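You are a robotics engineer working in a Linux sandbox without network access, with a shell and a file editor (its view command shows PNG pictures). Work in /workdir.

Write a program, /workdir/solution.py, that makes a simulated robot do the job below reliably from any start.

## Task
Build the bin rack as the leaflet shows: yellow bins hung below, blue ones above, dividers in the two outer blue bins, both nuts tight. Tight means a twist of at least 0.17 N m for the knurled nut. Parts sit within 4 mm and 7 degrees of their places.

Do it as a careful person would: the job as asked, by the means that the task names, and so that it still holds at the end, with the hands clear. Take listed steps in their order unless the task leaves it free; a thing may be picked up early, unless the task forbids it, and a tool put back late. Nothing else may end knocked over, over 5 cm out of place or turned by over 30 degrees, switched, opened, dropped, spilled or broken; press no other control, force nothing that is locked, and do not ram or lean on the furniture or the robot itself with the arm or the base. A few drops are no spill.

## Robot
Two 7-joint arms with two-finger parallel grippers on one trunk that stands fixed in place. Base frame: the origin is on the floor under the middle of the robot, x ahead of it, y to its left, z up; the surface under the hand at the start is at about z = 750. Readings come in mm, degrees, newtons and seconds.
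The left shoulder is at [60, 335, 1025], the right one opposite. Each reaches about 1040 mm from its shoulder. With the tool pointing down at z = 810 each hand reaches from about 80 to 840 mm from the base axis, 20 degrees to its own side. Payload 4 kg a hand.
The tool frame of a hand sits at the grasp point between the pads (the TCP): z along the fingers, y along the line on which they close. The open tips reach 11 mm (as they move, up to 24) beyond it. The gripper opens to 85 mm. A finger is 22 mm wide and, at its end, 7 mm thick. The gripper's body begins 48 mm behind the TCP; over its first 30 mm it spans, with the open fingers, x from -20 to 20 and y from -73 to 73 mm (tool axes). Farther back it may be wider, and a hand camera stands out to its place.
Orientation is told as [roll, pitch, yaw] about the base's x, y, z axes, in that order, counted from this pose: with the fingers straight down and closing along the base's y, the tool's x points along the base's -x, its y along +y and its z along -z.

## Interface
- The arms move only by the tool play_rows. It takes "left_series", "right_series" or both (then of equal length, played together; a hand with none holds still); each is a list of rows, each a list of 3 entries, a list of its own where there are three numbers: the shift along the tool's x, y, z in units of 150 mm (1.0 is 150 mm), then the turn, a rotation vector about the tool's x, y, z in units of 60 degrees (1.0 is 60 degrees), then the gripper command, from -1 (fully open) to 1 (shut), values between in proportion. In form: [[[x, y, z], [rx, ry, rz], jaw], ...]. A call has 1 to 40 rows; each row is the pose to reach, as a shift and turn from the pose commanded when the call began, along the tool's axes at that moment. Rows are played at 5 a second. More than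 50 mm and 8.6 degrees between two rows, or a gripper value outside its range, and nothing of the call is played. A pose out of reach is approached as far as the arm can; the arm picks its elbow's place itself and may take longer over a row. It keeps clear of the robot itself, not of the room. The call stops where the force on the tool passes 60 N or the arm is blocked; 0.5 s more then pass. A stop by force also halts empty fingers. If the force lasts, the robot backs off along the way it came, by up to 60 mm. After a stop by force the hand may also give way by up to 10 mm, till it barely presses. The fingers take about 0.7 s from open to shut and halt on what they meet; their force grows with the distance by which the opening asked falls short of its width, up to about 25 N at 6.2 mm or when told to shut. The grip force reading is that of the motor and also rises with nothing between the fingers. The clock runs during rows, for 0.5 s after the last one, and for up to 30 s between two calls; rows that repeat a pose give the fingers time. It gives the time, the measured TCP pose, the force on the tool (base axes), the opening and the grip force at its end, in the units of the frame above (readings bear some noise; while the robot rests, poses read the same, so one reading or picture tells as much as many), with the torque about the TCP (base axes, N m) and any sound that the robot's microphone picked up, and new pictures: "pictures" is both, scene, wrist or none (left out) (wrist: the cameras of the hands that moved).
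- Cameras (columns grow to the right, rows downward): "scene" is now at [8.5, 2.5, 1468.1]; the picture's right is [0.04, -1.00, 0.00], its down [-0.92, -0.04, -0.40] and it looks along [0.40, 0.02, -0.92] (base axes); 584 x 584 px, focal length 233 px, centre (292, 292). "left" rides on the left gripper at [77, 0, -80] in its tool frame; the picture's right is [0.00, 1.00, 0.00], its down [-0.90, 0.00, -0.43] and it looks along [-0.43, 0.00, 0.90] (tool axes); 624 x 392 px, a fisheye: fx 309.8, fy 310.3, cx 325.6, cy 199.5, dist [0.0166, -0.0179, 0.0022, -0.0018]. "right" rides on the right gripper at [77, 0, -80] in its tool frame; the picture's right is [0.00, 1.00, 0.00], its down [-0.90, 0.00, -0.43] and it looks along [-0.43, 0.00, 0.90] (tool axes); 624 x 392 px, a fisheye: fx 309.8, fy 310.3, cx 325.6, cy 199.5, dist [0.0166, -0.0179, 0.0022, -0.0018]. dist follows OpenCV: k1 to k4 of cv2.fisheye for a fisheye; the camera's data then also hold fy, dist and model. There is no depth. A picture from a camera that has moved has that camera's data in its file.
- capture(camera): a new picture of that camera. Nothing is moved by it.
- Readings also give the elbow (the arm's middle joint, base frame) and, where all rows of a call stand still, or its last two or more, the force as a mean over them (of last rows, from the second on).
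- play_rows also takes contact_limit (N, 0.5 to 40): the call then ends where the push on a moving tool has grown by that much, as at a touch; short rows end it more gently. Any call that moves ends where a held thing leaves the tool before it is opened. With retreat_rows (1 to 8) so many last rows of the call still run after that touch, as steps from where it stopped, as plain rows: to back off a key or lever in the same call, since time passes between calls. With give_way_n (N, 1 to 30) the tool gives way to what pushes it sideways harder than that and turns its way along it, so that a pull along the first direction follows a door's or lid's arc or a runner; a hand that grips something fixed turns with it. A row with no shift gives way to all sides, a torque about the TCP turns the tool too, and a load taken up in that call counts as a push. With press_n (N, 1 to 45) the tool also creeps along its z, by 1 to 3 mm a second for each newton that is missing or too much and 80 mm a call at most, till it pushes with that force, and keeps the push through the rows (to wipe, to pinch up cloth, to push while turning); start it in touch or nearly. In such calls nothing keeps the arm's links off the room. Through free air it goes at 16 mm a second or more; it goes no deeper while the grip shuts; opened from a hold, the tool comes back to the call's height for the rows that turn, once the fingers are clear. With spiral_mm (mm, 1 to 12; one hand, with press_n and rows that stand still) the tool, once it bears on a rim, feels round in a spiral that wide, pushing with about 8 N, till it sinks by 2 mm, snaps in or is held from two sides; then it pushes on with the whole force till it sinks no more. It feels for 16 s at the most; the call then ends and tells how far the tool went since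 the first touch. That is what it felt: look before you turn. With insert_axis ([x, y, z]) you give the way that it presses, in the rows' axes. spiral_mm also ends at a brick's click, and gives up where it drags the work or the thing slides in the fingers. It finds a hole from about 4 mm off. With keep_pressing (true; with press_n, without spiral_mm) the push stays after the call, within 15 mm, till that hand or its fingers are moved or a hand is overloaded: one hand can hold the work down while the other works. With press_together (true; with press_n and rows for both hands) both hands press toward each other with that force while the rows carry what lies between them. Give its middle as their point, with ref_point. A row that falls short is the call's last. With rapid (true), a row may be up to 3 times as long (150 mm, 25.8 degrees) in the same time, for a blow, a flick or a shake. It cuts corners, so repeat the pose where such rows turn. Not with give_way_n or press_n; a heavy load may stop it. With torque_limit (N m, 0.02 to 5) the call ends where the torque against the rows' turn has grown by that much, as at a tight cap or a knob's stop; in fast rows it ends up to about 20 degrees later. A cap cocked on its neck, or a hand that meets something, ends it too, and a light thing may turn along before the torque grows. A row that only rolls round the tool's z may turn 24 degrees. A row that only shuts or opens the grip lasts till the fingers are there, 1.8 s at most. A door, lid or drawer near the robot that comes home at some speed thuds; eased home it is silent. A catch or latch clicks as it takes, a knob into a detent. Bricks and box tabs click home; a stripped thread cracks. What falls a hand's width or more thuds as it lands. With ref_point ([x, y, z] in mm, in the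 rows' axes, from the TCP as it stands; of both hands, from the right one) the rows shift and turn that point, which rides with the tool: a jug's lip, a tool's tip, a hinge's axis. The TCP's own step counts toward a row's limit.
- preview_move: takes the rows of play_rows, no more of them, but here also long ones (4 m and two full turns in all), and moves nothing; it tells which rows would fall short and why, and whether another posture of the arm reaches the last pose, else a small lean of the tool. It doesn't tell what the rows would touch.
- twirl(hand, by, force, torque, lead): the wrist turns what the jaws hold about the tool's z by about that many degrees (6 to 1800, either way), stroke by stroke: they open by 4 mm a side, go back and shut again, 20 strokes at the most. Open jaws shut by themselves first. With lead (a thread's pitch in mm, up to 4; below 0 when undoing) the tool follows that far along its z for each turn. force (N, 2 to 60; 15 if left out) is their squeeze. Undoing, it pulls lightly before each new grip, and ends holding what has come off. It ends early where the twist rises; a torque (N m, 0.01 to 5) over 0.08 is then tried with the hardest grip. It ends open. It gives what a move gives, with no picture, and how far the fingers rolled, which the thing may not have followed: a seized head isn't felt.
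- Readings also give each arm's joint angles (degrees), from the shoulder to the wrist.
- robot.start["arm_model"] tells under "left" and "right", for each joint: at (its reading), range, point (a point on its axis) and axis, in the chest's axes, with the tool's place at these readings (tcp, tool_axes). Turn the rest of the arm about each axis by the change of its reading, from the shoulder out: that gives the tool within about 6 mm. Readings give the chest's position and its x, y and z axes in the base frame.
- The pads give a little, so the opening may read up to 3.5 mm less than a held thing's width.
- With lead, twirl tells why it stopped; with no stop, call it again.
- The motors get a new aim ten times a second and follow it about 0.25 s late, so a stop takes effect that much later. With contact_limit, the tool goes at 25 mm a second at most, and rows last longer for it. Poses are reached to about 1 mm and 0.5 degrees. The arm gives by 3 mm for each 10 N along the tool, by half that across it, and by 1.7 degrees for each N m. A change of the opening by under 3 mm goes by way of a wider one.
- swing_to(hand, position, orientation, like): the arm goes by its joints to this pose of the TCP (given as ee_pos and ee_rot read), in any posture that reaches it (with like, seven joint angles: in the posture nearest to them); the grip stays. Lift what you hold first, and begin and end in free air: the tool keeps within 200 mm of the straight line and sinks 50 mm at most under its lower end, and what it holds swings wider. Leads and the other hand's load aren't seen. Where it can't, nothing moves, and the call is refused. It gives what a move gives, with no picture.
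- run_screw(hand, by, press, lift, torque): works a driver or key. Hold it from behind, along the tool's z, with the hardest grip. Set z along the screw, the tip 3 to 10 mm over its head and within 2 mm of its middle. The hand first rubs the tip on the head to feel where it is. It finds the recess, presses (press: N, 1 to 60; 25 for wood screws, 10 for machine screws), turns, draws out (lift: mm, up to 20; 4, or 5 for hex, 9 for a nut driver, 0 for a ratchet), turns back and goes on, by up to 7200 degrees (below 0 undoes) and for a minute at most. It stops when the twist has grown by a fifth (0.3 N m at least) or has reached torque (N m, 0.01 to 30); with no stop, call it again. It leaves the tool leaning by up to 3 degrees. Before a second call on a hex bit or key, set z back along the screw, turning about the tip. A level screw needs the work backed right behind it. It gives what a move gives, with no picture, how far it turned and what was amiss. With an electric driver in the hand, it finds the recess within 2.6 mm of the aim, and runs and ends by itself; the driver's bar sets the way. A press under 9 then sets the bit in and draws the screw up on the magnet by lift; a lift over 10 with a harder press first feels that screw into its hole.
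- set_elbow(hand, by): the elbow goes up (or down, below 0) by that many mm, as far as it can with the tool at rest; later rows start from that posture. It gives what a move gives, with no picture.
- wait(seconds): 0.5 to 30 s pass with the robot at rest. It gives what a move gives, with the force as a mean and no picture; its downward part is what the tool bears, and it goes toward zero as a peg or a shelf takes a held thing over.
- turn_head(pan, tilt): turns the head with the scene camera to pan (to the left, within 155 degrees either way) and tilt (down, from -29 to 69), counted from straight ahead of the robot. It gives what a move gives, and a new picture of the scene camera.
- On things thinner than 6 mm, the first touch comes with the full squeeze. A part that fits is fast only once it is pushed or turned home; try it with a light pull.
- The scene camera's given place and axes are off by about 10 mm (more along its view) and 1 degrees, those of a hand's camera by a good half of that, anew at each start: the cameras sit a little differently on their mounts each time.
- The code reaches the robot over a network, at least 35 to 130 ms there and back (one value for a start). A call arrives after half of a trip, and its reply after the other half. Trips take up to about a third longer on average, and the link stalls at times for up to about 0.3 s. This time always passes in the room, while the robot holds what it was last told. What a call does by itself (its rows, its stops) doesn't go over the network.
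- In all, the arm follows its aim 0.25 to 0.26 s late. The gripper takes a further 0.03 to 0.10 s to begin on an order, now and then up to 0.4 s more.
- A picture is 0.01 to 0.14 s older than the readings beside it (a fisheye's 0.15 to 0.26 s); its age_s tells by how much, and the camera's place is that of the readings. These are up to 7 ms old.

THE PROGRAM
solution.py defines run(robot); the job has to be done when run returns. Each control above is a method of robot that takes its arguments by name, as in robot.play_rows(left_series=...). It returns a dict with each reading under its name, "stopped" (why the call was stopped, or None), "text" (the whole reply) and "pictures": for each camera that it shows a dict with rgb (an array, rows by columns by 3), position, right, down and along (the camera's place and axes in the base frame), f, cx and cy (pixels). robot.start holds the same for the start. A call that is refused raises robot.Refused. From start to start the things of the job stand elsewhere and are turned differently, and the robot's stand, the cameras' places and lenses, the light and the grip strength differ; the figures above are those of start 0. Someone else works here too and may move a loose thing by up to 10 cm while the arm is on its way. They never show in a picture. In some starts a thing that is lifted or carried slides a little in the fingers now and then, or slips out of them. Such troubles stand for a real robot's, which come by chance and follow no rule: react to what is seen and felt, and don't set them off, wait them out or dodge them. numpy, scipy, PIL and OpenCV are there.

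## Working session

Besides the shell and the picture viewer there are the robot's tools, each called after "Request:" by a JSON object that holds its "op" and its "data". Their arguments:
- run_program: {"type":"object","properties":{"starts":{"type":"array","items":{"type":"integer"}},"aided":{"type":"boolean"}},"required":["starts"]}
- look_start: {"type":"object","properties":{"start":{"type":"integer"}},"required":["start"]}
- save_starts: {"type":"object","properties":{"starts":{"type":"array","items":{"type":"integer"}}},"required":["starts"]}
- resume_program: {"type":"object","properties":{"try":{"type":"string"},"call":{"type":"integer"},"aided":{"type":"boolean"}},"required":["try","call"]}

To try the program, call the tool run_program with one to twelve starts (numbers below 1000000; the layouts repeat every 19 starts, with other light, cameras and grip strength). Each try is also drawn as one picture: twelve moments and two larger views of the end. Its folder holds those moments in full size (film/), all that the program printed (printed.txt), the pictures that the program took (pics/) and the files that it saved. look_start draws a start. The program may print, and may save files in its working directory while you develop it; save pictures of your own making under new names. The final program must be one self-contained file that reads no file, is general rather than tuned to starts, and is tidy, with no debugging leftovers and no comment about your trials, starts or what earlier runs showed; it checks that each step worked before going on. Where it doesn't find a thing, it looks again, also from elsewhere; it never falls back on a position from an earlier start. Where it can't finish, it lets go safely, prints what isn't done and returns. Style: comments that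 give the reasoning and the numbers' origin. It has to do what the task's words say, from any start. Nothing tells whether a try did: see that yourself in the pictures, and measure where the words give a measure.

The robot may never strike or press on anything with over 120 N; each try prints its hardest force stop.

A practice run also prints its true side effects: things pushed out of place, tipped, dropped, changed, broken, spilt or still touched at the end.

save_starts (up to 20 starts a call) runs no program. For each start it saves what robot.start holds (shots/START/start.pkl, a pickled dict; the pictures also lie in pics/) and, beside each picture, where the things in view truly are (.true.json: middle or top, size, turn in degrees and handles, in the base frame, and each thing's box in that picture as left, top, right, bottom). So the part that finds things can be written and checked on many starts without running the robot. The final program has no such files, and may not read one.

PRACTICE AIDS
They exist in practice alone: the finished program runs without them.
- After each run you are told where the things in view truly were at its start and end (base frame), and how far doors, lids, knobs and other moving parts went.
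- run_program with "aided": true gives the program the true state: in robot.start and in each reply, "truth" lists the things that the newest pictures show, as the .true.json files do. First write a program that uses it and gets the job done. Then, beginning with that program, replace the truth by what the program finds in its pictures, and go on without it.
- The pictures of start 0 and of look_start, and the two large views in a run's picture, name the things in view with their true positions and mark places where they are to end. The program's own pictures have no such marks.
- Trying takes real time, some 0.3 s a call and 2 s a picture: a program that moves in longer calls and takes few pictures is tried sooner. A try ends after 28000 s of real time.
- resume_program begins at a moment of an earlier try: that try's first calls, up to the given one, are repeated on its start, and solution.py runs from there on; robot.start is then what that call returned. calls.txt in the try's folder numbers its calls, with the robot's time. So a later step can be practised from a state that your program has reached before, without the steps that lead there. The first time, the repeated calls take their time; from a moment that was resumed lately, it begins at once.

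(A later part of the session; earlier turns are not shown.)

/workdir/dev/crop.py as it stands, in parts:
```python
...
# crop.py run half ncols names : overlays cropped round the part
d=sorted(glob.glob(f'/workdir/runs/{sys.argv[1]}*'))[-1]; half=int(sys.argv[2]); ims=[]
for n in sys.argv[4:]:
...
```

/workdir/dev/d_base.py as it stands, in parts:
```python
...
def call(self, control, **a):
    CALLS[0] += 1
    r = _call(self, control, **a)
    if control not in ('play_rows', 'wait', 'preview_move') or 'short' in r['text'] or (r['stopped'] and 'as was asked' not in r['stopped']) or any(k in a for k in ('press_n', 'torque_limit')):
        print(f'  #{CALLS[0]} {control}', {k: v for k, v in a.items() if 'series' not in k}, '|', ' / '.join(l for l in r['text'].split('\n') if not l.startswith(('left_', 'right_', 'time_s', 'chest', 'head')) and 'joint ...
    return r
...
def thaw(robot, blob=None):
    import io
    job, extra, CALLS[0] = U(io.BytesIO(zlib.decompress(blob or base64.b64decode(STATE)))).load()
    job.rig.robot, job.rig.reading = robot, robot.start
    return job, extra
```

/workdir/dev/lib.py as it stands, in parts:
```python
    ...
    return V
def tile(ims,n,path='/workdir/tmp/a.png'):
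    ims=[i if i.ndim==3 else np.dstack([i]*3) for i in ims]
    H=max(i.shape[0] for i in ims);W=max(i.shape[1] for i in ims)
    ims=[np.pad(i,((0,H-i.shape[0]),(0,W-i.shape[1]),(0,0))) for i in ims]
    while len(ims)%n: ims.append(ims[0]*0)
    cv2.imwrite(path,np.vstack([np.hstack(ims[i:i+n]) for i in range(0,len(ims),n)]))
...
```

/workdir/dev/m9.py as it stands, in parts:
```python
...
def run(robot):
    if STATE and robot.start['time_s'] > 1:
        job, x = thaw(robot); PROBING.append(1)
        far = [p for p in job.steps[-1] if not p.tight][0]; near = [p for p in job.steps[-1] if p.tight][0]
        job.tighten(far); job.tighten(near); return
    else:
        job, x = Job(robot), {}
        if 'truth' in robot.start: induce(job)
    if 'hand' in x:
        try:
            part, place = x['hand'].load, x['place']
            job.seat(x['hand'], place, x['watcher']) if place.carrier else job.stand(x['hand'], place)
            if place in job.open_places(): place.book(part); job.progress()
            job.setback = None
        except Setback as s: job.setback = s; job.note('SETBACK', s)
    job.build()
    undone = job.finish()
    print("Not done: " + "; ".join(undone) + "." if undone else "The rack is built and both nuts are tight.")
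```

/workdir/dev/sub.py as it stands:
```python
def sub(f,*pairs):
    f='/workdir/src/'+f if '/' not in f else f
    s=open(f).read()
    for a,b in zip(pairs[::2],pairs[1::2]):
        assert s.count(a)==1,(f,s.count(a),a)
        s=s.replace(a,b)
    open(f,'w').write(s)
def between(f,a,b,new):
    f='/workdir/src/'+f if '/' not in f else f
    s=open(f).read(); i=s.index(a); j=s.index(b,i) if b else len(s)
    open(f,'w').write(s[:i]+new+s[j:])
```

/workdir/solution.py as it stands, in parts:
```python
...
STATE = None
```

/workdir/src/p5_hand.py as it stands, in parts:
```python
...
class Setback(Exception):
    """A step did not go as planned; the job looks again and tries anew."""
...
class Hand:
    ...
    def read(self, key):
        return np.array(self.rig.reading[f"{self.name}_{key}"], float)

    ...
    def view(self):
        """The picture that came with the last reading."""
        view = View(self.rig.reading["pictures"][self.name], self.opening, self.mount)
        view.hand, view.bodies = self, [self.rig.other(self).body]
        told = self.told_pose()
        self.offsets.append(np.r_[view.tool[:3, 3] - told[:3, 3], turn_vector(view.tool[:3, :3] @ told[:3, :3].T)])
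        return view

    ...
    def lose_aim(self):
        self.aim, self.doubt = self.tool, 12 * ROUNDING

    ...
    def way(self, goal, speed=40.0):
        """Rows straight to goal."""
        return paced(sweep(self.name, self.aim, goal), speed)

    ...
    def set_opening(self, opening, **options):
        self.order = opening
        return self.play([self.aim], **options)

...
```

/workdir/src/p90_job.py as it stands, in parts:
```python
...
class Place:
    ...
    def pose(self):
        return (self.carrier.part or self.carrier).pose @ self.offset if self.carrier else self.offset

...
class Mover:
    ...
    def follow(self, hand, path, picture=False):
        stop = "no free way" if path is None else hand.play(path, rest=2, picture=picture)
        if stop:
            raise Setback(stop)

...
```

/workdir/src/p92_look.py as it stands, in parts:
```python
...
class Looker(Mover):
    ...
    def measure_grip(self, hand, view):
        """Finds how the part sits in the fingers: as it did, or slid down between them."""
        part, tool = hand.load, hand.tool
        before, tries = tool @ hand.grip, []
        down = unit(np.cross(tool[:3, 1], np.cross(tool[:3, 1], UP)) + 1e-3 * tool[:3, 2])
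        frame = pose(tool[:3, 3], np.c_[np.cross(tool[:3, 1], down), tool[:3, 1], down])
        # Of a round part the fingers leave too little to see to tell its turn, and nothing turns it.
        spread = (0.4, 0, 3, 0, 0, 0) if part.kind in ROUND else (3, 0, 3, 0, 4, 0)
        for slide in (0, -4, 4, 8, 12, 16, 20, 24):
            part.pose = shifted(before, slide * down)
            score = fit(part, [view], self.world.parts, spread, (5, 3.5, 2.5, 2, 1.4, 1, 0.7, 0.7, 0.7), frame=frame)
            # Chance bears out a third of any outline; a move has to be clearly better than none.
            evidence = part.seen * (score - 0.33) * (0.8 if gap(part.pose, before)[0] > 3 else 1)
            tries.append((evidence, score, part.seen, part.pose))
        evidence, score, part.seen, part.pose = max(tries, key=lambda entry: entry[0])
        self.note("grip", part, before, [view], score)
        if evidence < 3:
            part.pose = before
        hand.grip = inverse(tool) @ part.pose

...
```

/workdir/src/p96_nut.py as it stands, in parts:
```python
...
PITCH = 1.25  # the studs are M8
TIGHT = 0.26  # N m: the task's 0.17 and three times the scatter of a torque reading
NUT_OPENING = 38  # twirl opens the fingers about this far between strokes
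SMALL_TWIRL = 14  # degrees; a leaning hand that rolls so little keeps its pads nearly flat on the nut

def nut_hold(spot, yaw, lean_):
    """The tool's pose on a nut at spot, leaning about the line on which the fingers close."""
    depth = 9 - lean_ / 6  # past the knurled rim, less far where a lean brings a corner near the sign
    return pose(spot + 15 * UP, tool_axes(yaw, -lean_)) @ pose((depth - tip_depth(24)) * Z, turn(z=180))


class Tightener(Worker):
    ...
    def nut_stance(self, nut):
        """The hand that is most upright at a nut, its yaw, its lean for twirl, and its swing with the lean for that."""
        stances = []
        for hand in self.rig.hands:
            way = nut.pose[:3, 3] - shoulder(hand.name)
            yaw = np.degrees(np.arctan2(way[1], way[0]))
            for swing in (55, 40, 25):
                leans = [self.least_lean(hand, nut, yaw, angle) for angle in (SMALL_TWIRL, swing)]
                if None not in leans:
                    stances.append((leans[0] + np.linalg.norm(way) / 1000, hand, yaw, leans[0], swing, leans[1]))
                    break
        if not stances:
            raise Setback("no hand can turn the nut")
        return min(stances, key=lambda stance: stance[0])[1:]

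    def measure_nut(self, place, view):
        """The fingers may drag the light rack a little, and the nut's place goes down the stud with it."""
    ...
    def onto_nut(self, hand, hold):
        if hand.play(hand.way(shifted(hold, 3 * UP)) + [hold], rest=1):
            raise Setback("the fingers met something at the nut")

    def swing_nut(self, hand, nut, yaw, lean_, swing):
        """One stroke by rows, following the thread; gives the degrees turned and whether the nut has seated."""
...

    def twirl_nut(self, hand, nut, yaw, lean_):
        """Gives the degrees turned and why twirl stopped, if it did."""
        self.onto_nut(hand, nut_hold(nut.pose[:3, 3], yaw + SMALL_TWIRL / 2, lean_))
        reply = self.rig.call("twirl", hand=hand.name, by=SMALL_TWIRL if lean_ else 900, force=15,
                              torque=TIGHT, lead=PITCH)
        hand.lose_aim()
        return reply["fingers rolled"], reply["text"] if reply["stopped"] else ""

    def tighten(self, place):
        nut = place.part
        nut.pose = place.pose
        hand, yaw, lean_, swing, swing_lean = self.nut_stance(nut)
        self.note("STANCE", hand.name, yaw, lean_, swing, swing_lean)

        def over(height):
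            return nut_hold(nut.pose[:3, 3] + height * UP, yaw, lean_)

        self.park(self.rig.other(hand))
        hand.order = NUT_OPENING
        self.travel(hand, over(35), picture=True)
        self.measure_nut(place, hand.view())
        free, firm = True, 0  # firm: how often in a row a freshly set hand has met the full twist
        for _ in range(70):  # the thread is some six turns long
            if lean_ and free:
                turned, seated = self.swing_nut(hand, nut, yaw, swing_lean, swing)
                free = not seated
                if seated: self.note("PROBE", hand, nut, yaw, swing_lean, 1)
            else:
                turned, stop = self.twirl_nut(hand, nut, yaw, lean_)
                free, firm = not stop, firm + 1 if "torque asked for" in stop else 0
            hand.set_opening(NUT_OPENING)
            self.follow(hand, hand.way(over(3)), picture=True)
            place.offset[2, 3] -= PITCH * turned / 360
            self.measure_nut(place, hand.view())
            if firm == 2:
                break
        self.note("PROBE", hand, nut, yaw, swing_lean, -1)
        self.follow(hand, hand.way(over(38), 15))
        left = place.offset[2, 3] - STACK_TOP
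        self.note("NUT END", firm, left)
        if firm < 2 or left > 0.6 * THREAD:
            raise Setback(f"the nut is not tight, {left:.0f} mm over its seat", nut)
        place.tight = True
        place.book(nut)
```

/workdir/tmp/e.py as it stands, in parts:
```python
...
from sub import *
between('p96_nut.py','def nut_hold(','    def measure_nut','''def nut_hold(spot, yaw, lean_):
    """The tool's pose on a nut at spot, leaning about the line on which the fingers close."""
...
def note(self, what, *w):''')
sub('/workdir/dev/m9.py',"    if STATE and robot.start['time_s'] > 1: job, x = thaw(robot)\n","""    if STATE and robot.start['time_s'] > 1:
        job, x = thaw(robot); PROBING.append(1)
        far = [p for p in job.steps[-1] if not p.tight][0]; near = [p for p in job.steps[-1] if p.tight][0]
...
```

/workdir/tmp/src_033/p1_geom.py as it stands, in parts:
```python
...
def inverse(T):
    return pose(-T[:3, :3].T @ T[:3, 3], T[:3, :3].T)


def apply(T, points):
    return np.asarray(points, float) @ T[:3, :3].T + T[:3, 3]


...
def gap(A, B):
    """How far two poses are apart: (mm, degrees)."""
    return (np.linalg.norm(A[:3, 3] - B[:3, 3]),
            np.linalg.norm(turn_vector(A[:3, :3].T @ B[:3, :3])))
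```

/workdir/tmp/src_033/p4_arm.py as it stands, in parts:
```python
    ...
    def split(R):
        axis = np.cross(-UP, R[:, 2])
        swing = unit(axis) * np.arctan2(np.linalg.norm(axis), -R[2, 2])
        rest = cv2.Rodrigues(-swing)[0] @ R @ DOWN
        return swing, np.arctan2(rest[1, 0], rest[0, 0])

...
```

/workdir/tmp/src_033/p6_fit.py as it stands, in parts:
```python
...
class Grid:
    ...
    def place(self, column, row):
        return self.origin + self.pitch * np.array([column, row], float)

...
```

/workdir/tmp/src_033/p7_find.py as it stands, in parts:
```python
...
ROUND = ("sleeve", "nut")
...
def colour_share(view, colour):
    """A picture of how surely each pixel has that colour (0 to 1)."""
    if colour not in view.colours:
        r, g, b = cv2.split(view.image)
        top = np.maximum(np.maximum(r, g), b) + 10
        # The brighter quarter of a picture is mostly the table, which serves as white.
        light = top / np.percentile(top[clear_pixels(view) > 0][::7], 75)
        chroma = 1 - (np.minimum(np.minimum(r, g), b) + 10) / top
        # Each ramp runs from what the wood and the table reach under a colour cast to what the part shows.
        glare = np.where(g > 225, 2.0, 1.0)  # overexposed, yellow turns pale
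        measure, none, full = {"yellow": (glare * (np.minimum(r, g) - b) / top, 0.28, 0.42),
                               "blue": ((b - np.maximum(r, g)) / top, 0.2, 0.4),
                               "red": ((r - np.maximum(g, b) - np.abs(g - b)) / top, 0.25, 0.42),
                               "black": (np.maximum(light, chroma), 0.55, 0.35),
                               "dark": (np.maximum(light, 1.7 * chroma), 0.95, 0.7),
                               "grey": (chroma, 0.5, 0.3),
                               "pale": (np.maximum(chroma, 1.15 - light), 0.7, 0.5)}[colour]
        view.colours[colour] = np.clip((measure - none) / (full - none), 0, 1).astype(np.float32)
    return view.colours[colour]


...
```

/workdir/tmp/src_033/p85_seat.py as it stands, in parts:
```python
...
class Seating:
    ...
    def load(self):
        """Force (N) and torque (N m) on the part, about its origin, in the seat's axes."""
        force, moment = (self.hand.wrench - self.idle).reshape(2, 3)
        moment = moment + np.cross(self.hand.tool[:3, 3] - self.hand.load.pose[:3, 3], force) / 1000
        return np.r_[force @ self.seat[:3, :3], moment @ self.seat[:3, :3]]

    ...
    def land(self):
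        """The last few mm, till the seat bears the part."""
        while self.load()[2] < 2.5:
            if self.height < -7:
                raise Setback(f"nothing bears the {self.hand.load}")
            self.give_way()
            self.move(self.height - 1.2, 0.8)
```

```bash
cd /workdir; grep -v '^~' runs/037_start56/dev.txt | grep -n -E 'PLAN|SETBACK' | cut -c1-160 | head -40; cat runs/037_start56/printed.txt | head -30
```

```text
3:#10 t32 PLAN rail [543 -349 778] R3/15=1.3
22:#65 t173 PLAN yellow bin [542 205 776] L10/0=0.4
36:#98 t250 PLAN yellow bin [541 281 777] L10/0=0.5
49:#125 t305 PLAN yellow bin [426 447 768] L10/15=0.8
63:#155 t365 PLAN yellow bin [653 282 776] L10/15=0.8
76:#183 t429 PLAN sleeve [414 -385 774] R20/30=2.3
89:#227 t541 PLAN sleeve [651 -116 766] R20/30=2.3
99:#271 t632 SETBACK nothing bears the sleeve
101:#272 t637 PLAN sleeve [425 111 945] R20/30=2.1
107:#311 t700 SETBACK nothing bears the sleeve
109:#312 t705 PLAN sleeve [425 110 944] R20/30=2.1
114:#353 t777 SETBACK nothing bears the sleeve
116:#354 t782 PLAN sleeve [425 111 943] R20/30->STATION[449 -32 750]=0.9
119:#363 t800 SETBACK nothing bears the sleeve
121:#363 t800 PLAN sleeve [448 -33 760] R20/30->STATION[453 -32 750]=0.9
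126:#375 t827 SETBACK nothing bears the sleeve
128:#375 t827 PLAN sleeve [453 -32 759] R20/30->STATION[453 -32 750]=0.9
133:#387 t855 SETBACK nothing bears the sleeve
135:#387 t855 PLAN sleeve [452 -32 760] R20/30->STATION[453 -32 750]=0.9
140:#398 t882 SETBACK nothing bears the sleeve
142:#398 t882 PLAN sleeve [453 -31 760] R20/30->STATION[453 -32 750]=0.9
147:#410 t910 SETBACK nothing bears the sleeve
149:#410 t910 PLAN sleeve [452 -31 759] R20/30->STATION[453 -32 750]=0.9
154:#421 t936 SETBACK nothing bears the sleeve
Setback: nothing bears the sleeve.
Setback: nothing bears the sleeve.
Setback: nothing bears the sleeve.
Setback: nothing bears the sleeve.
Setback: nothing bears the sleeve.
Setback: nothing bears the sleeve.
Setback: nothing bears the sleeve.
Setback: nothing bears the sleeve.
Setback: nothing bears the sleeve.
Not done: placing a sleeve; placing a rail; placing a blue bin; placing a blue bin; placing a blue bin; placing a blue bin; placing a divider; placing a divider; placing a sign; placing a nut; placing a nut; tightening a nut; tightening a nut.
```

```bash
cd /workdir; awk '/^#183 /,/^#375 /' runs/037_start56/dev.txt | cut -c1-190 | head -130
```

```text
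#183 t429 refit yellow bin [679.6 76.5 766.4] d [-0.24 1.49 -1.04 3.04 -0.04 -0.42] 0.74 seen 168 o037
#183 t429 OFF 0.72 [-0.24 1.49 -1.04 3.04 -0.04 -0.42]
SNAP 183
#183 t429 PLAN sleeve [414 -385 774] R20/30=2.3
#187 t467 refit sleeve [414. -385.9 757.8] d [0. -0.02 0.33 -0.01 0.01 -0. ] 0.90 seen 60 o038
#188 t470 refit sleeve [414. -386. 758.6] d [-0.01 -0.12 0.79 0.26 0.01 0. ] 0.86 seen 88 o039
~#189 t473 down None e [-0. -1. 0.6 -0.1 0.1 0.2] F [-0.2 -0.1 0.1] M [-0.01 0.02 0.02] w 44.1
#190 t474 shut 19.90 19.60 e [-0.1 -0.7 0.3 -0.2 0.1 0.2] F [-0.5 -0.5 -0.5] M [-0.01 0.01 0. ] w 19.9
#191 t477 grip sleeve [413. -385.6 811.3] d [-0.14 0. -2.06 0. 0. 0. ] 0.75 seen 56 o040
#193 t485 grip sleeve [726.5 112.5 935.6] d [-0.42 0. 0.53 0. 0. 0. ] 0.67 seen 56 o041
#193 t485 refit foot [575. 111.6 749.1] d [-2.5 1.4 0.05 0. 0. -0.07] 0.79 seen 291 o042
SNAP 193
~#194 t487 leg 112.00 [0. 0. 0.] None [0.1 -0.3 -0.2] [0.03 0. 0. ] [-0.1 -0.1]
#195 t488 grip sleeve [724.7 112.9 918.4] d [0.19 0. 0.67 0. 0. 0. ] 0.75 seen 56 o043
~#199 t494 leg 106.00 [0. 0. 0.] None [0.2 -0.3 -0.3] [-0.03 0.01 0. ] [-0.1 -0.1]
~#200 t495 leg 104.69 [0. 0. 0.] None [0. 0.4 -0.2] [-0.06 -0.01 0.02] [-0.1 -0.1]
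~#201 t497 leg 103.15 [0. 0. 0.] None [-0.2 0.2 0.1] [-0.03 0.01 0.03] [0. 0.]
~#202 t499 leg 101.50 [0. 0. 0.] None [0. 0.5 0.1] [-0.03 0.04 0.01] [0. 0.]
~#203 t500 leg 99.77 [0. 0. 0.] None [0.1 -0.2 0.1] [-0.01 0. 0.03] [0. 0.]
~#204 t502 leg 98.22 [0. 0. 0.] None [0.2 0.1 -0.1] [-0.06 -0.03 -0. ] [-0.1 -0.1]
~#205 t503 leg 96.77 [0. 0. 0.] None [0.7 0.1 0.1] [-0.02 -0.03 -0.02] [0. 0.]
~#206 t505 leg 95.31 [0. 0. 0.] None [0.2 -0.1 0.2] [0.03 -0. -0.03] [0.1 0.1]
~#207 t507 leg 93.84 [0. 0. 0.] None [0.2 0.1 -0.2] [-0.01 -0.01 -0. ] [-0.1 -0.1]
~#208 t508 leg 92.43 [0. 0. 0.] None [0.5 0. 0.1] [-0.04 0.01 0.01] [0. 0.]
~#209 t510 leg 91.00 [0. 0. 0.] None [0.1 -0.2 -0.1] [-0.02 0.03 0.04] [-0. -0.]
~#210 t512 leg 89.60 [0. 0. 0.] None [1.6 -0.6 -0.3] [-0.02 0.02 0.02] [-0.2 -0.2]
~#211 t513 leg 88.27 [0.47 0. 0. ] None [0.4 -0.5 1. ] [-0.01 0.02 0. ] [0.5 0.5]
~#212 t515 leg 86.74 [0.47 0. 0. ] None [1.4 -0.4 -0. ] [-0.04 -0.01 0.03] [-0. -0.]
~#213 t516 leg 85.22 [0.87 0. 0. ] None [-0.1 -0.4 0.4] [-0.02 0.02 0.02] [0.2 0.2]
~#214 t518 leg 83.61 [0.87 0. 0. ] None [0.3 0.2 0.1] [-0.03 0.02 0.04] [0.1 0.1]
~#215 t520 leg 83.00 [0.87 0. 0. ] None [-0.2 0.1 0. ] [-0.03 0. -0. ] [0. 0.]
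~#216 t522 leg 67.90 [0.87 0. 0. ] None [0.4 1.3 -0.4] [0.01 -0.02 -0.01] [-0.2 -0.2]
~#217 t524 leg 52.72 [0.87 0.38 0. ] None [-1.1 -0.7 0.1] [0.01 -0.04 -0.01] [0. 0.]
~#218 t526 leg 37.64 [0.87 0.38 0. ] None [-0.8 -0.4 0.2] [-0.02 -0.03 -0.05] [0.1 0.1]
~#219 t528 leg 22.57 [0.87 0.38 0. ] None [0.9 -0.3 -0.2] [-0.02 -0.01 0.01] [-0.1 -0.1]
~#220 t530 leg 7.86 [0.87 0.38 0. ] None [-0.1 0.1 -0.3] [-0.01 0.01 0.01] [-0.1 -0.1]
~#221 t531 leg 3.50 [0.87 0.38 0. ] None [-1. -1.5 -0.2] [0.04 -0.06 -0. ] [-0.1 -0.1]
~#222 t533 leg 2.30 [0.87 -0.08 0. ] None [-0.1 -0.7 -0.1] [-0. -0. 0.] [-0. -0.]
~#223 t534 leg 1.38 [0.87 -0.08 0. ] None [-0.8 -2.3 0.6] [0.07 -0.03 0.04] [0.3 0.3]
~#224 t536 leg 0.18 [0.87 -0.76 0. ] None [0.3 0.5 1.8] [-0. -0.02 -0. ] [0.8 0.8]
#225 t538 leg -0.78 [0.87 -0.76 0. ] None [0. 0.6 3.6] [0.01 -0.02 0.04] [1.6 1.6]
#227 t541 refit sleeve [726. 111.7 805.9] d [1.01 -1.1 0.83 -0.01 -0.77 -0. ] 0.90 seen 50 o044
#227 t541 OFF 0.71 [1.01 -1.1 0.83 -0.01 -0.77 -0. ]
SNAP 227
#227 t541 PLAN sleeve [651 -116 766] R20/30=2.3
#229 t557 refit sleeve [651.3 -117.2 749.7] d [0.1 0.02 0.28 -0.14 0.02 -0. ] 0.72 seen 60 o045
#230 t560 refit sleeve [651.3 -117.1 749.5] d [-0.03 0.09 -0.27 -0.28 -0.16 -0. ] 0.64 seen 88 o046
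~#231 t563 down None e [0.2 0.5 -0.1 0.2 0.3 0.2] F [0.1 -0.1 0.4] M [-0.02 -0.02 0. ] w 43.8
#232 t564 shut 19.20 19.60 e [0.2 0.3 -0.2 0.1 0. 0.1] F [-0.6 -0.9 -0.1] M [0.02 -0.05 0.02] w 19.2
#233 t567 grip sleeve [651.1 -117. 786. ] d [0.23 0. -17.69 0. 0. 0. ] 0.64 seen 52 o047
#235 t573 grip sleeve [425.2 110.7 935.3] d [-0.12 0. 0.87 0. 0. 0. ] 0.62 seen 52 o048
#235 t573 refit foot [576.3 111.4 749.4] d [1.28 -0.16 0.36 0. 0. -0.1 ] 0.71 seen 1238 o049
SNAP 235
~#236 t575 leg 112.00 [0. 0. 0.] None [-0.1 -0.1 -0.1] [0.01 -0. 0. ] [-0.1 -0.1]
#237 t576 grip sleeve [427.3 110.3 915.2] d [-0.01 0. -1.47 0. 0. 0. ] 0.61 seen 52 o050
~#241 t581 leg 106.00 [0. 0. 0.] None [0.2 0.2 -0.1] [0.03 0. 0.01] [-0.1 -0.1]
~#242 t583 leg 104.44 [0. 0. 0.] None [-0. 0.2 -0.3] [0. -0.01 0.01] [-0.1 -0.1]
~#243 t584 leg 102.85 [0. 0. 0.] None [0.1 0. -0.1] [0.02 -0.01 0.01] [-0.1 -0.1]
~#244 t586 leg 101.40 [0. 0. 0.] None [0. -0. -0.2] [0. -0. -0.03] [-0.1 -0.1]
~#245 t588 leg 99.96 [0. 0. 0.] None [0.1 0.1 -0.1] [-0.01 0.02 -0. ] [-0. -0.]
~#246 t589 leg 98.37 [0. 0. 0.] None [0.2 0.2 -0.3] [0.01 0.01 -0.02] [-0.1 -0.1]
~#247 t591 leg 96.91 [0. 0. 0.] None [-0.1 0.1 -0.1] [0.01 -0.02 0.02] [-0.1 -0.1]
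~#248 t593 leg 95.50 [0. 0. 0.] None [-0.1 0.1 -0.1] [0.03 0.02 0.01] [-0. -0.]
~#249 t594 leg 94.06 [0. 0. 0.] None [-0.1 0.1 -0.3] [-0. 0. -0.07] [-0.1 -0.1]
~#250 t596 leg 92.49 [0. 0. 0.] None [-0.1 -0.1 -0. ] [0.02 -0. 0.02] [-0. -0.]
~#251 t597 leg 90.96 [0. 0. 0.] None [-0.1 0.4 -0.1] [-0.05 0. -0.03] [-0. -0.]
~#252 t599 leg 89.51 [0. 0. 0.] None [-0.1 0.2 -0.2] [0.02 -0.02 -0.02] [-0.1 -0.1]
~#253 t601 leg 87.95 [0. 0. 0.] None [-0. -0. -0.2] [0.06 -0.03 0. ] [-0.1 -0.1]
~#254 t602 leg 86.38 [0. 0. 0.] None [-0.2 0.1 -0. ] [0.02 -0.05 0.05] [-0. -0.]
~#255 t604 leg 84.92 [0. 0. 0.] None [-0. 0.1 -0.2] [0.01 -0.04 -0.02] [-0.1 -0.1]
~#256 t606 leg 83.52 [0. 0. 0.] None [-0.1 -0.3 1. ] [0.05 0. -0.01] [0.4 0.4]
~#257 t608 leg 68.33 [0. 0. 0.] None [-1. -0.2 0.1] [-0.01 -0.01 -0.02] [0. 0.]
~#258 t610 leg 53.56 [0. 0. 0.] None [-2. 0.5 -0.5] [0.01 -0.02 -0. ] [-0.2 -0.2]
~#259 t612 leg 38.56 [-0.6 0. 0. ] None [-0.4 0.4 -0.3] [0. -0. -0.02] [-0.1 -0.1]
~#260 t614 leg 23.83 [-0.6 0. 0. ] None [0.5 -0. 0. ] [0.02 0.03 -0.02] [0. 0.]
~#261 t616 leg 8.64 [-0.6 0. 0. ] None [0.1 0.2 -0.1] [0. 0. 0.02] [-0. -0.]
~#262 t617 leg 3.50 [-0.6 0. 0. ] None [0. 0.3 0. ] [-0. -0. 0.03] [0. 0.]
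~#263 t619 leg 2.38 [-0.6 0. 0. ] None [0.6 0.5 -0.2] [-0.02 0.04 -0.01] [-0.1 -0.1]
~#264 t620 leg 1.09 [-0.6 0. 0. ] None [-0.3 0.2 0.3] [-0.03 -0.01 0.01] [0.1 0.1]
~#265 t622 leg 0.09 [-0.6 0. 0. ] None [-1.2 -0.3 -0.1] [0.03 0.01 0. ] [-0. -0.]
~#266 t624 leg -0.98 [-0.6 0. 0. ] None [-2.1 -0.5 0.6] [0.07 -0.03 0. ] [0.3 0.3]
~#267 t625 leg -2.18 [-1.23 0. 0. ] None [-0.2 0.1 -0. ] [0.01 0.01 0.02] [-0. -0.]
~#268 t627 leg -3.57 [-1.23 0. 0. ] None [0. -0. 0.1] [0.01 -0.01 -0.01] [0.1 0.1]
#269 t628 leg -4.93 [-1.23 0. 0. ] None [2.5 0.2 0.9] [0.01 0.17 0.01] [0.4 0.4]
~#270 t630 leg -6.08 [-0.47 0. 0. ] None [0.9 0.1 0.4] [-0.02 0.05 -0. ] [0.2 0.2]
~#271 t632 leg -7.31 [-0.47 0. 0. ] None [-0.2 0.4 -0.1] [0. -0.06 -0.01] [-0.1 -0.1]
#271 t632 SETBACK nothing bears the sleeve
SNAP 271
#272 t637 PLAN sleeve [425 111 945] R20/30=2.1
#274 t640 grip sleeve [427.2 110.6 932.3] d [-0.05 0.03 -2.55 0. 0. 0. ] 0.59 seen 52 o051
#274 t640 refit foot [576.2 111.6 749.2] d [-0.07 0.18 -0.22 0. 0. -0.08] 0.73 seen 1309 o052
SNAP 274
~#275 t642 leg 112.00 [0. 0. 0.] None [0.3 -0.2 -0.3] [-0.03 0. -0. ] [-0.1 -0.1]
#276 t643 grip sleeve [427.2 109.8 915.9] d [0.19 -0.11 -1.25 0. 0. 0. ] 0.63 seen 52 o053
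~#280 t648 leg 106.00 [0. 0. 0.] None [-0.1 -0.3 -0.4] [-0.02 -0.02 0.03] [-0.2 -0.2]
~#281 t650 leg 104.41 [0. 0. 0.] None [0.1 -0.2 -0.1] [-0.01 -0.01 -0.02] [-0.1 -0.1]
~#282 t652 leg 102.97 [0. 0. 0.] None [0.3 0. -0.2] [-0. 0.02 -0.02] [-0.1 -0.1]
~#283 t653 leg 101.59 [0. 0. 0.] None [0. 0.1 -0.2] [-0.04 0. -0. ] [-0.1 -0.1]
~#284 t655 leg 100.27 [0. 0. 0.] None [0.2 -0.3 0.1] [0.03 0.03 -0.03] [0. 0.]
~#285 t656 leg 98.80 [0. 0. 0.] None [0. 0. -0.1] [-0. 0. 0.01] [-0. -0.]
~#286 t658 leg 97.41 [0. 0. 0.] None [-0.3 -0.1 -0.2] [-0. -0.02 -0.01] [-0.1 -0.1]
~#287 t660 leg 95.81 [0. 0. 0.] None [0. -0. -0.2] [-0.03 0.02 -0.02] [-0.1 -0.1]
~#288 t661 leg 94.35 [0. 0. 0.] None [-0.3 -0.1 -0.1] [0. -0.01 0. ] [-0.1 -0.1]
~#289 t663 leg 92.71 [0. 0. 0.] None [-0.2 -0. -0.3] [-0.02 -0.03 0. ] [-0.1 -0.1]
~#290 t664 leg 91.25 [0. 0. 0.] None [-0.2 -0. -0.4] [-0.02 -0.01 -0.01] [-0.2 -0.2]
~#291 t666 leg 89.90 [0. 0. 0.] None [-0. -0.2 -0.4] [-0.01 -0.02 -0.01] [-0.2 -0.2]
~#292 t668 leg 88.28 [0. 0. 0.] None [0. -0.1 -0.1] [-0.01 0.01 0. ] [-0. -0.]
~#293 t669 leg 86.83 [0. 0. 0.] None [0.2 -0.1 -0.3] [-0.01 0.01 -0.03] [-0.1 -0.1]
~#294 t671 leg 85.28 [0. 0. 0.] None [-0.1 -0.3 -0.2] [-0. -0.04 0. ] [-0.1 -0.1]
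~#295 t672 leg 83.87 [0. 0. 0.] None [-0. -0.6 0.1] [0.05 0.02 -0.02] [0. 0.]
~#296 t674 leg 83.00 [0. 0. 0.] None [-0.3 0. -0.1] [-0. -0.03 0. ] [-0. -0.]
~#297 t676 leg 67.93 [0. 0. 0.] None [-0.4 0. -0. ] [0.01 -0.02 -0.01] [-0. -0.]
~#298 t678 leg 52.61 [0. 0. 0.] None [0.1 -0. -0.1] [0.02 -0.01 -0. ] [-0. -0.]
#299 t680 leg 37.51 [0. 0. 0.] None [-0.7 -2.6 0.8] [0.11 -0.05 -0.01] [0.4 0.4]
~#300 t682 leg 22.51 [0. -0.79 0. ] None [0.1 0.3 -0.3] [-0.03 -0.03 0.04] [-0.1 -0.1]
~#301 t684 leg 7.50 [0. -0.79 0. ] None [1.1 2.3 0.5] [-0.07 0.01 0.01] [0.2 0.2]
~#302 t686 leg 3.50 [0. -0.09 0. ] None [-0.1 0.6 0. ] [-0.03 -0.01 -0.05] [0. 0.]
~#303 t687 leg 2.46 [0. -0.09 0. ] None [-0.3 0.2 0.1] [-0.02 -0.01 -0. ] [0.1 0.1]
~#304 t689 leg 1.20 [0. -0.09 0. ] None [0.1 -0.5 -0.3] [-0.01 0.02 -0.02] [-0.1 -0.1]
~#305 t690 leg -0.03 [0. -0.09 0. ] None [-1.2 1.1 -0.2] [-0.01 -0.03 -0. ] [-0.1 -0.1]
~#306 t692 leg -1.23 [-0.37 -0.09 0. ] None [-0.6 0.4 0.4] [-0.04 -0.03 -0.03] [0.2 0.2]
~#307 t694 leg -2.80 [-0.37 -0.09 0. ] None [-0. -0.1 -0. ] [-0.01 -0. -0.01] [-0. -0.]
~#308 t695 leg -4.26 [-0.37 -0.09 0. ] None [-0.1 -0. -0.2] [-0.01 -0.02 0. ] [-0.1 -0.1]
~#309 t697 leg -5.40 [-0.37 -0.09 0. ] None [0. -0.1 -0. ] [-0. 0.01 0.01] [-0. -0.]
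~#310 t698 leg -6.51 [-0.37 -0.09 0. ] None [0. 0.1 -0.1] [-0.05 -0.02 -0.03] [-0. -0.]
~#311 t700 leg -7.87 [-0.37 -0.09 0. ] None [-0.1 -0.2 -0.1] [-0.02 0.02 0.02] [-0. -0.]
#311 t700 SETBACK nothing bears the sleeve
SNAP 311
#312 t705 PLAN sleeve [425 110 944] R20/30=2.1
#315 t715 grip sleeve [425.3 111.4 933.9] d [0.13 -0.23 -0.86 0. 0. 0. ] 0.57 seen 52 o054
```

```bash
cd /workdir; cat > dev/ov.py <<'E'
import sys,cv2,numpy as np,glob
# usage: ov.py run ncols scale o1 o2 ... [crop x0 y0 x1 y1 via env C]
import os
d=sorted(glob.glob(f'/workdir/runs/{sys.argv[1]}*'))[-1]; n=int(sys.argv[2]); s=float(sys.argv[3])
ims=[cv2.imread(f'{d}/{o}.jpg') for o in sys.argv[4:]]
if os.environ.get('C'):
    c=list(map(int,os.environ['C'].split(','))); ims=[i[c[1]:c[3],c[0]:c[2]] for i in ims]
ims=[cv2.resize(i,None,fx=s,fy=s,interpolation=cv2.INTER_AREA if s<1 else cv2.INTER_CUBIC) for i in ims]
for i,o in zip(ims,sys.argv[4:]): cv2.putText(i,o,(5,20),0,0.6,(0,255,255),2)
while len(ims)%n: ims.append(ims[0]*0)
cv2.imwrite('/workdir/tmp/a.png',np.vstack([np.hstack(ims[i:i+n]) for i in range(0,len(ims),n)]))
E
C=450,350,850,720 python dev/ov.py 037_start56 3 1.2 o046 o047 o048 o050 o040 o041
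```

```text
(no output)
```

View /workdir/tmp/a.png

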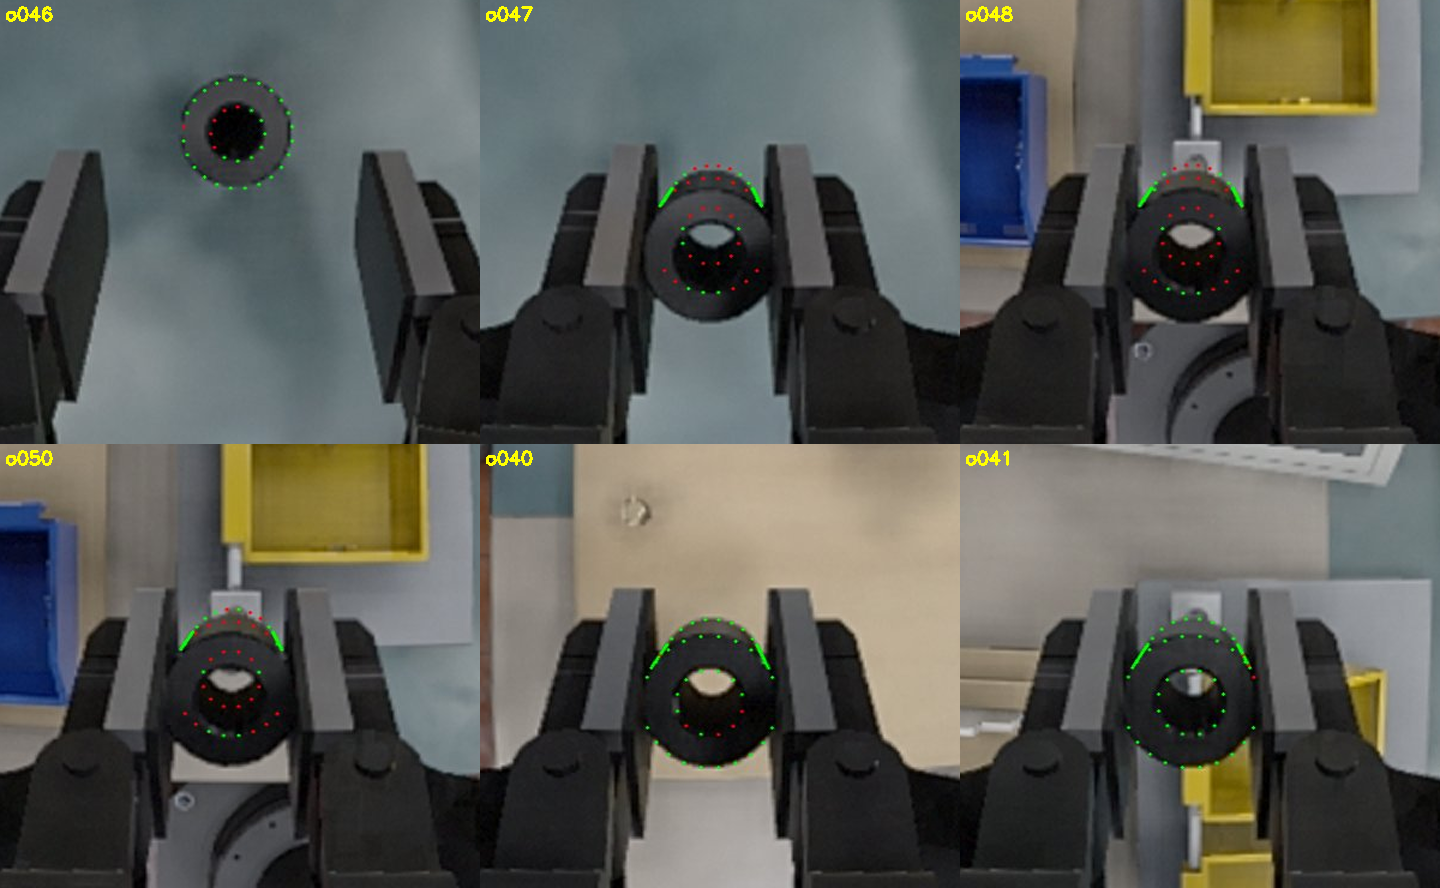

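```bash
cd /workdir; python - <<'E'
import re,glob
for f in sorted(glob.glob('runs/03[3-7]*/dev.txt')):
    for l in open(f):
        m=re.match(r'#(\d+) t\d+ grip (.*?) \[(.*?)\] d \[(.*?)\] (\S+) seen (\d+) (o\d+)',l)
        if m:
            d=list(map(float,m[4].split()))
            if max(map(abs,d[:3]))>5: print(f.split('/')[1],m[1],m[2],[round(x) for x in d],m[5],m[6],m[7])
E
```

```text
033_start19 512 divider [0, 0, -19, 0, -1, 0] 0.75 66 o107
033_start30 76 yellow bin [0, 0, -8, 0, -1, 0] 0.68 153 o015
033_start32 208 yellow bin [-2, 0, -6, 0, 2, 0] 0.59 154 o050
033_start32 394 blue bin [0, 0, -6, 0, 0, 0] 0.64 147 o093
037_start22 171 yellow bin [3, 0, -9, 0, -2, 0] 0.63 174 o059
037_start24 66 rail [0, 0, -6, 0, 0, 0] 0.72 381 o049
037_start24 436 rail [1, 0, -6, 0, -5, 0] 0.74 373 o164
037_start24 1026 blue bin [2, 0, -6, 0, -3, 0] 0.55 158 o222
037_start24 1109 blue bin [0, 0, -7, 0, 0, 0] 0.69 158 o251
037_start24 1381 blue bin [-1, 0, -6, 0, 0, 0] 0.65 156 o284
037_start35 239 sleeve [0, 0, -7, 0, 0, 0] 0.25 45 o074
037_start36 159 yellow bin [-2, 0, -7, 0, 2, 0] 0.59 166 o052
037_start42 654 blue bin [-2, 0, -6, 0, 1, 0] 0.61 166 o244
037_start48 149 yellow bin [0, 0, -6, 0, -1, 0] 0.60 166 o055
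037_start48 418 rail [0, 0, -5, 0, 4, 0] 0.68 329 o133
037_start48 492 blue bin [1, 0, -7, 0, -2, 0] 0.68 139 o152
037_start56 233 sleeve [0, 0, -18, 0, 0, 0] 0.64 52 o047
```

```bash
cd /workdir; python - <<'E'
import re,glob
seen=set()
for f in sorted(glob.glob('runs/0[1-3]*/dev.txt')):
    L=open(f).read().split('\n'); shut=None; last=''
    n=0
    for i,l in enumerate(L):
        m=re.match(r'#(\d+) t(\d+) shut',l)
        if m: shut=(int(m[1]),int(m[2])); n+=1
        if 'INDUCED' in l: last='I'
        m=re.match(r'#(\d+) t(\d+) SETBACK the (.*) slipped',l)
        if m:
            if last!='I' and shut:
                key=(f.split('/')[1].split('_')[1],m[3],n)
                if key not in seen:
                    seen.add(key)
                    why=[x for x in L[max(0,i-3):i] if 'play_rows' in x]
                    print(f.split('/')[1],m[1],m[3],'grip no',n,'calls after shut',int(m[1])-shut[0],'s',int(m[2])-shut[1],'|',re.sub(r'.*\| ','',why[-1])[:70] if why else '')
            last=''
E
```

```text
026_start14 164 yellow bin grip no 4 calls after shut 4 s 16 | heard: thud / stopped in row 16 (left hand): the held thing left the t
033_start19 422 blue bin grip no 12 calls after shut 3 s 6 | heard: thud / stopped in row 10 (right hand): the held thing left the 
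033_start23 540 sign grip no 16 calls after shut 3 s 6 | heard: thud / stopped in row 13 (right hand): the held thing left the 
033_start29 503 blue bin grip no 11 calls after shut 3 s 8 | heard: thud / stopped in row 19 (left hand): the held thing left the t
033_start32 234 sleeve grip no 7 calls after shut 3 s 7 | heard: thud / stopped in row 16 (right hand): the held thing left the 
033_start32 510 divider grip no 15 calls after shut 3 s 12 | 
037_start36 440 blue bin grip no 13 calls after shut 3 s 6 | stopped in row 11 (left hand): the held thing left the tool; the comma
037_start36 509 divider grip no 16 calls after shut 1 s 3 | stopped in row 11 (left hand): the held thing left the tool; the comma
037_start36 785 nut grip no 23 calls after shut 3 s 12 | heard: thud / stopped in row 40 (right hand): the held thing left the 
037_start42 521 rail grip no 12 calls after shut 3 s 10 | heard: thud / stopped in row 9 (right hand): the held thing left the t
037_start42 734 divider grip no 20 calls after shut 1 s 2 | stopped in row 10 (left hand): the held thing left the tool; the comma
037_start42 753 divider grip no 21 calls after shut 1 s 3 | stopped in row 11 (left hand): the held thing left the tool; the comma
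037_start42 772 divider grip no 22 calls after shut 1 s 3 | stopped in row 11 (left hand): the held thing left the tool; the comma
037_start48 201 yellow bin grip no 7 calls after shut 3 s 7 | stopped in row 11 (left hand): the held thing left the tool; the comma
037_start48 292 sleeve grip no 11 calls after shut 3 s 7 | stopped in row 14 (left hand): the held thing left the tool; the comma
```

```bash
cd /workdir; python - <<'E'
exec(open('dev/sub.py').read())
sub('p85_seat.py','''        """The last few mm, till the seat bears the part."""
        while self.load()[2] < 2.5:
            if self.height < -7:
                raise Setback(f"nothing bears the {self.hand.load}")
''','''        """The last few mm, till the seat bears the part; farther, should a slide in the fingers have been misread."""
        hand = self.hand
        as_taken, as_seen = (apply(hand.aim @ T, hand.load.shape.middle)[2] for T in (inverse(hand.grasp.pose), hand.grip))
        while self.load()[2] < 2.5:
            if self.height < -7 - max(0.0, as_taken - as_seen):
                raise Setback(f"nothing bears the {hand.load}")
''')
sub('p7_find.py','''        view.colours[colour] = np.clip((measure - none) / (full - none), 0, 1).astype(np.float32)
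''','''        view.colours = {colour: np.clip((measure - none) / (full - none), 0, 1).astype(np.float32)}
''')
sub('p92_look.py','''            evidence = part.seen * (score - 0.33) * (0.8 if gap(part.pose, before)[0] > 3 else 1)
''','''            evidence = part.seen * (score - 0.33) * (doubt if gap(part.pose, before)[0] > 3 else 1)
''','''        spread = (0.4, 0, 3, 0, 0, 0) if part.kind in ROUND else (3, 0, 3, 0, 4, 0)
''','''        spread, doubt = ((0.4, 0, 3, 0, 0, 0), 0.6) if part.kind in ROUND else ((3, 0, 3, 0, 4, 0), 0.8)
''')
between('p96_nut.py','    def twirl_nut(','    def tighten(','''    def twirl_nut(self, hand, nut, yaw, lean_):
        """Gives the degrees turned and whether the full twist was met.

        Leaning pads touch the nut only at a corner, so they need the hardest grip and tip a little as they roll.
        """
        self.onto_nut(hand, nut_hold(nut.pose[:3, 3], yaw + SMALL_TWIRL / 2, lean_))
        by, force = (SMALL_TWIRL, 60) if lean_ else (900, 15)
        reply = self.rig.call("twirl", hand=hand.name, by=by, force=force, torque=TIGHT + 0.004 * lean_, lead=PITCH)
        hand.lose_aim()
        return reply["fingers rolled"], bool(reply["stopped"]) and "torque asked for" in reply["text"]

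''')
between('p96_nut.py','        free, firm = True, 0','        self.follow(hand, hand.way(over(38), 15))','''        swinging, firm, twirls = lean_ > 0, 0, 0  # firm: how often a freshly set hand has met the full twist
        for _ in range(70):  # the thread is some six turns long
            if swinging:
                turned, seated = self.swing_nut(hand, nut, yaw, swing_lean, swing)
                swinging = not seated
            else:
                turned, met = self.twirl_nut(hand, nut, yaw, lean_)
                firm, twirls = (firm if turned < 45 else 0) + met, twirls + 1
                swinging = lean_ > 0 and not firm and twirls % 3 == 0  # it was a burr, not the seat
            hand.set_opening(NUT_OPENING)
            self.follow(hand, hand.way(over(3)), picture=True)
            place.offset[2, 3] -= PITCH * turned / 360
            self.measure_nut(place, hand.view())
            if firm == 2 or twirls == 12:
                break
''')
sub('p96_nut.py','''SMALL_TWIRL = 14  # degrees; a leaning hand that rolls so little keeps its pads nearly flat on the nut''','''SMALL_TWIRL = 30  # degrees, one flat of the knurl; a leaning hand that rolls no more keeps its pads on the nut''',
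'for angle in (SMALL_TWIRL, swing)]','for angle in (SMALL_TWIRL / 2, swing)]')
E
python - <<'E'
s=open('/workdir/dev/m9.py').read()
i=s.index("    if STATE and robot.start"); j=s.index("    else:\n        job, x = Job")
s=s[:i]+"    if STATE and robot.start['time_s'] > 1: job, x = thaw(robot)\n"+s[j:]
open('/workdir/dev/m9.py','w').write(s)
E
grep -E 'twirl|PROBE|NUT END|STANCE' runs/036_start30/dev.txt | cut -c1-260 | head -30
```

```text
#693 t1739 STANCE left -23.87 16 55 30
PROBE 1 30 0:-0.01 1:0.08 2:0.06 3:0.09 4:0.09 6:0.06 8:0.09 12:0.09 16:0.05 22:-0.00 30:-0.02
  #866 twirl {'hand': 'left', 'by': 14, 'force': 15, 'torque': 0.26, 'lead': 1.25} | fingers rolled: 14.0 / strokes: 2
PROBE 1 30 0:-0.05 1:-0.00 2:0.02 3:0.06 4:0.07 6:0.07 8:0.12 12:0.05 16:0.06 22:-0.00 30:-0.07
  #939 twirl {'hand': 'left', 'by': 14, 'force': 15, 'torque': 0.26, 'lead': 1.25} | fingers rolled: 1.0 / strokes: 2 / stopped: the twist at the wrist rose to the torque asked for
  #943 twirl {'hand': 'left', 'by': 14, 'force': 15, 'torque': 0.26, 'lead': 1.25} | fingers rolled: 14.0 / strokes: 2
PROBE 1 30 0:-0.06 1:-0.06 2:-0.02 3:0.02 4:0.06 6:0.10 8:0.06 12:0.13 16:0.11 22:0.03 30:0.01
  #1016 twirl {'hand': 'left', 'by': 14, 'force': 15, 'torque': 0.26, 'lead': 1.25} | fingers rolled: 14.0 / strokes: 1
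PROBE 1 30 0:-0.05 1:-0.04 2:-0.05 3:-0.05 4:0.02 6:0.07 8:0.08 12:0.10 16:0.06 22:0.03 30:-0.04
  #1089 twirl {'hand': 'left', 'by': 14, 'force': 15, 'torque': 0.26, 'lead': 1.25} | fingers rolled: 14.0 / strokes: 1
PROBE 1 30 0:-0.02 1:-0.03 2:-0.06 3:-0.03 4:-0.06 6:0.05 8:0.06 12:0.13 16:0.11 22:0.07 30:-0.01
  #1162 twirl {'hand': 'left', 'by': 14, 'force': 15, 'torque': 0.26, 'lead': 1.25} | fingers rolled: 14.0 / strokes: 1
PROBE 1 30 0:-0.06 1:-0.05 2:-0.05 3:-0.04 4:-0.02 6:0.00 8:0.08 12:0.10 16:0.11 22:0.04 30:0.01
  #1235 twirl {'hand': 'left', 'by': 14, 'force': 15, 'torque': 0.26, 'lead': 1.25} | fingers rolled: 14.0 / strokes: 1
PROBE 1 30 0:-0.06 1:-0.01 2:-0.05 3:-0.08 4:-0.06 6:-0.03 8:0.06 12:0.09 16:0.06 22:0.03 30:-0.00
  #1308 twirl {'hand': 'left', 'by': 14, 'force': 15, 'torque': 0.26, 'lead': 1.25} | fingers rolled: 14.0 / strokes: 1
PROBE 1 30 0:-0.03 1:0.03 2:-0.02 3:-0.05 4:-0.03 6:0.05 8:0.04 12:0.15 16:0.11 22:0.09 30:-0.00
  #1381 twirl {'hand': 'left', 'by': 14, 'force': 15, 'torque': 0.26, 'lead': 1.25} | fingers rolled: 14.0 / strokes: 1
PROBE 1 30 0:-0.04 1:-0.01 2:-0.00 3:-0.06 4:-0.05 6:0.01 8:0.08 12:0.04 16:0.08 22:0.06 30:0.00
  #1454 twirl {'hand': 'left', 'by': 14, 'force': 15, 'torque': 0.26, 'lead': 1.25} | fingers rolled: 14.0 / strokes: 1
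PROBE 1 30 0:-0.01 1:-0.01 2:-0.00 3:-0.01 4:-0.05 6:-0.05 8:0.05 12:0.06 16:0.13 22:0.03 30:0.02
  #1527 twirl {'hand': 'left', 'by': 14, 'force': 15, 'torque': 0.26, 'lead': 1.25} | fingers rolled: 14.0 / strokes: 1
PROBE 1 30 0:0.01 1:-0.01 2:0.01 3:-0.05 4:-0.02 6:-0.00 8:0.09 12:0.08 16:0.11 22:0.04 30:0.02
  #1600 twirl {'hand': 'left', 'by': 14, 'force': 15, 'torque': 0.26, 'lead': 1.25} | fingers rolled: 14.0 / strokes: 1
PROBE 1 30 0:-0.02 1:-0.02 2:-0.01 3:-0.03 4:-0.06 6:-0.06 8:0.04 12:0.09 16:0.10 22:0.07 30:0.01
  #1673 twirl {'hand': 'left', 'by': 14, 'force': 15, 'torque': 0.26, 'lead': 1.25} | fingers rolled: 14.0 / strokes: 1
PROBE 1 30 0:-0.00 1:0.02 2:-0.05 3:0.02 4:-0.02 6:-0.04 8:-0.00 12:0.13 16:0.14 22:0.10 30:0.02
  #1746 twirl {'hand': 'left', 'by': 14, 'force': 15, 'torque': 0.26, 'lead': 1.25} | fingers rolled: 14.0 / strokes: 1
PROBE 1 30 0:-0.03 1:-0.01 2:0.02 3:-0.02 4:-0.04 6:-0.04 8:0.03 12:0.08 16:0.13 22:0.09 30:-0.02
  #1819 twirl {'hand': 'left', 'by': 14, 'force': 15, 'torque': 0.26, 'lead': 1.25} | fingers rolled: 14.0 / strokes: 1
```

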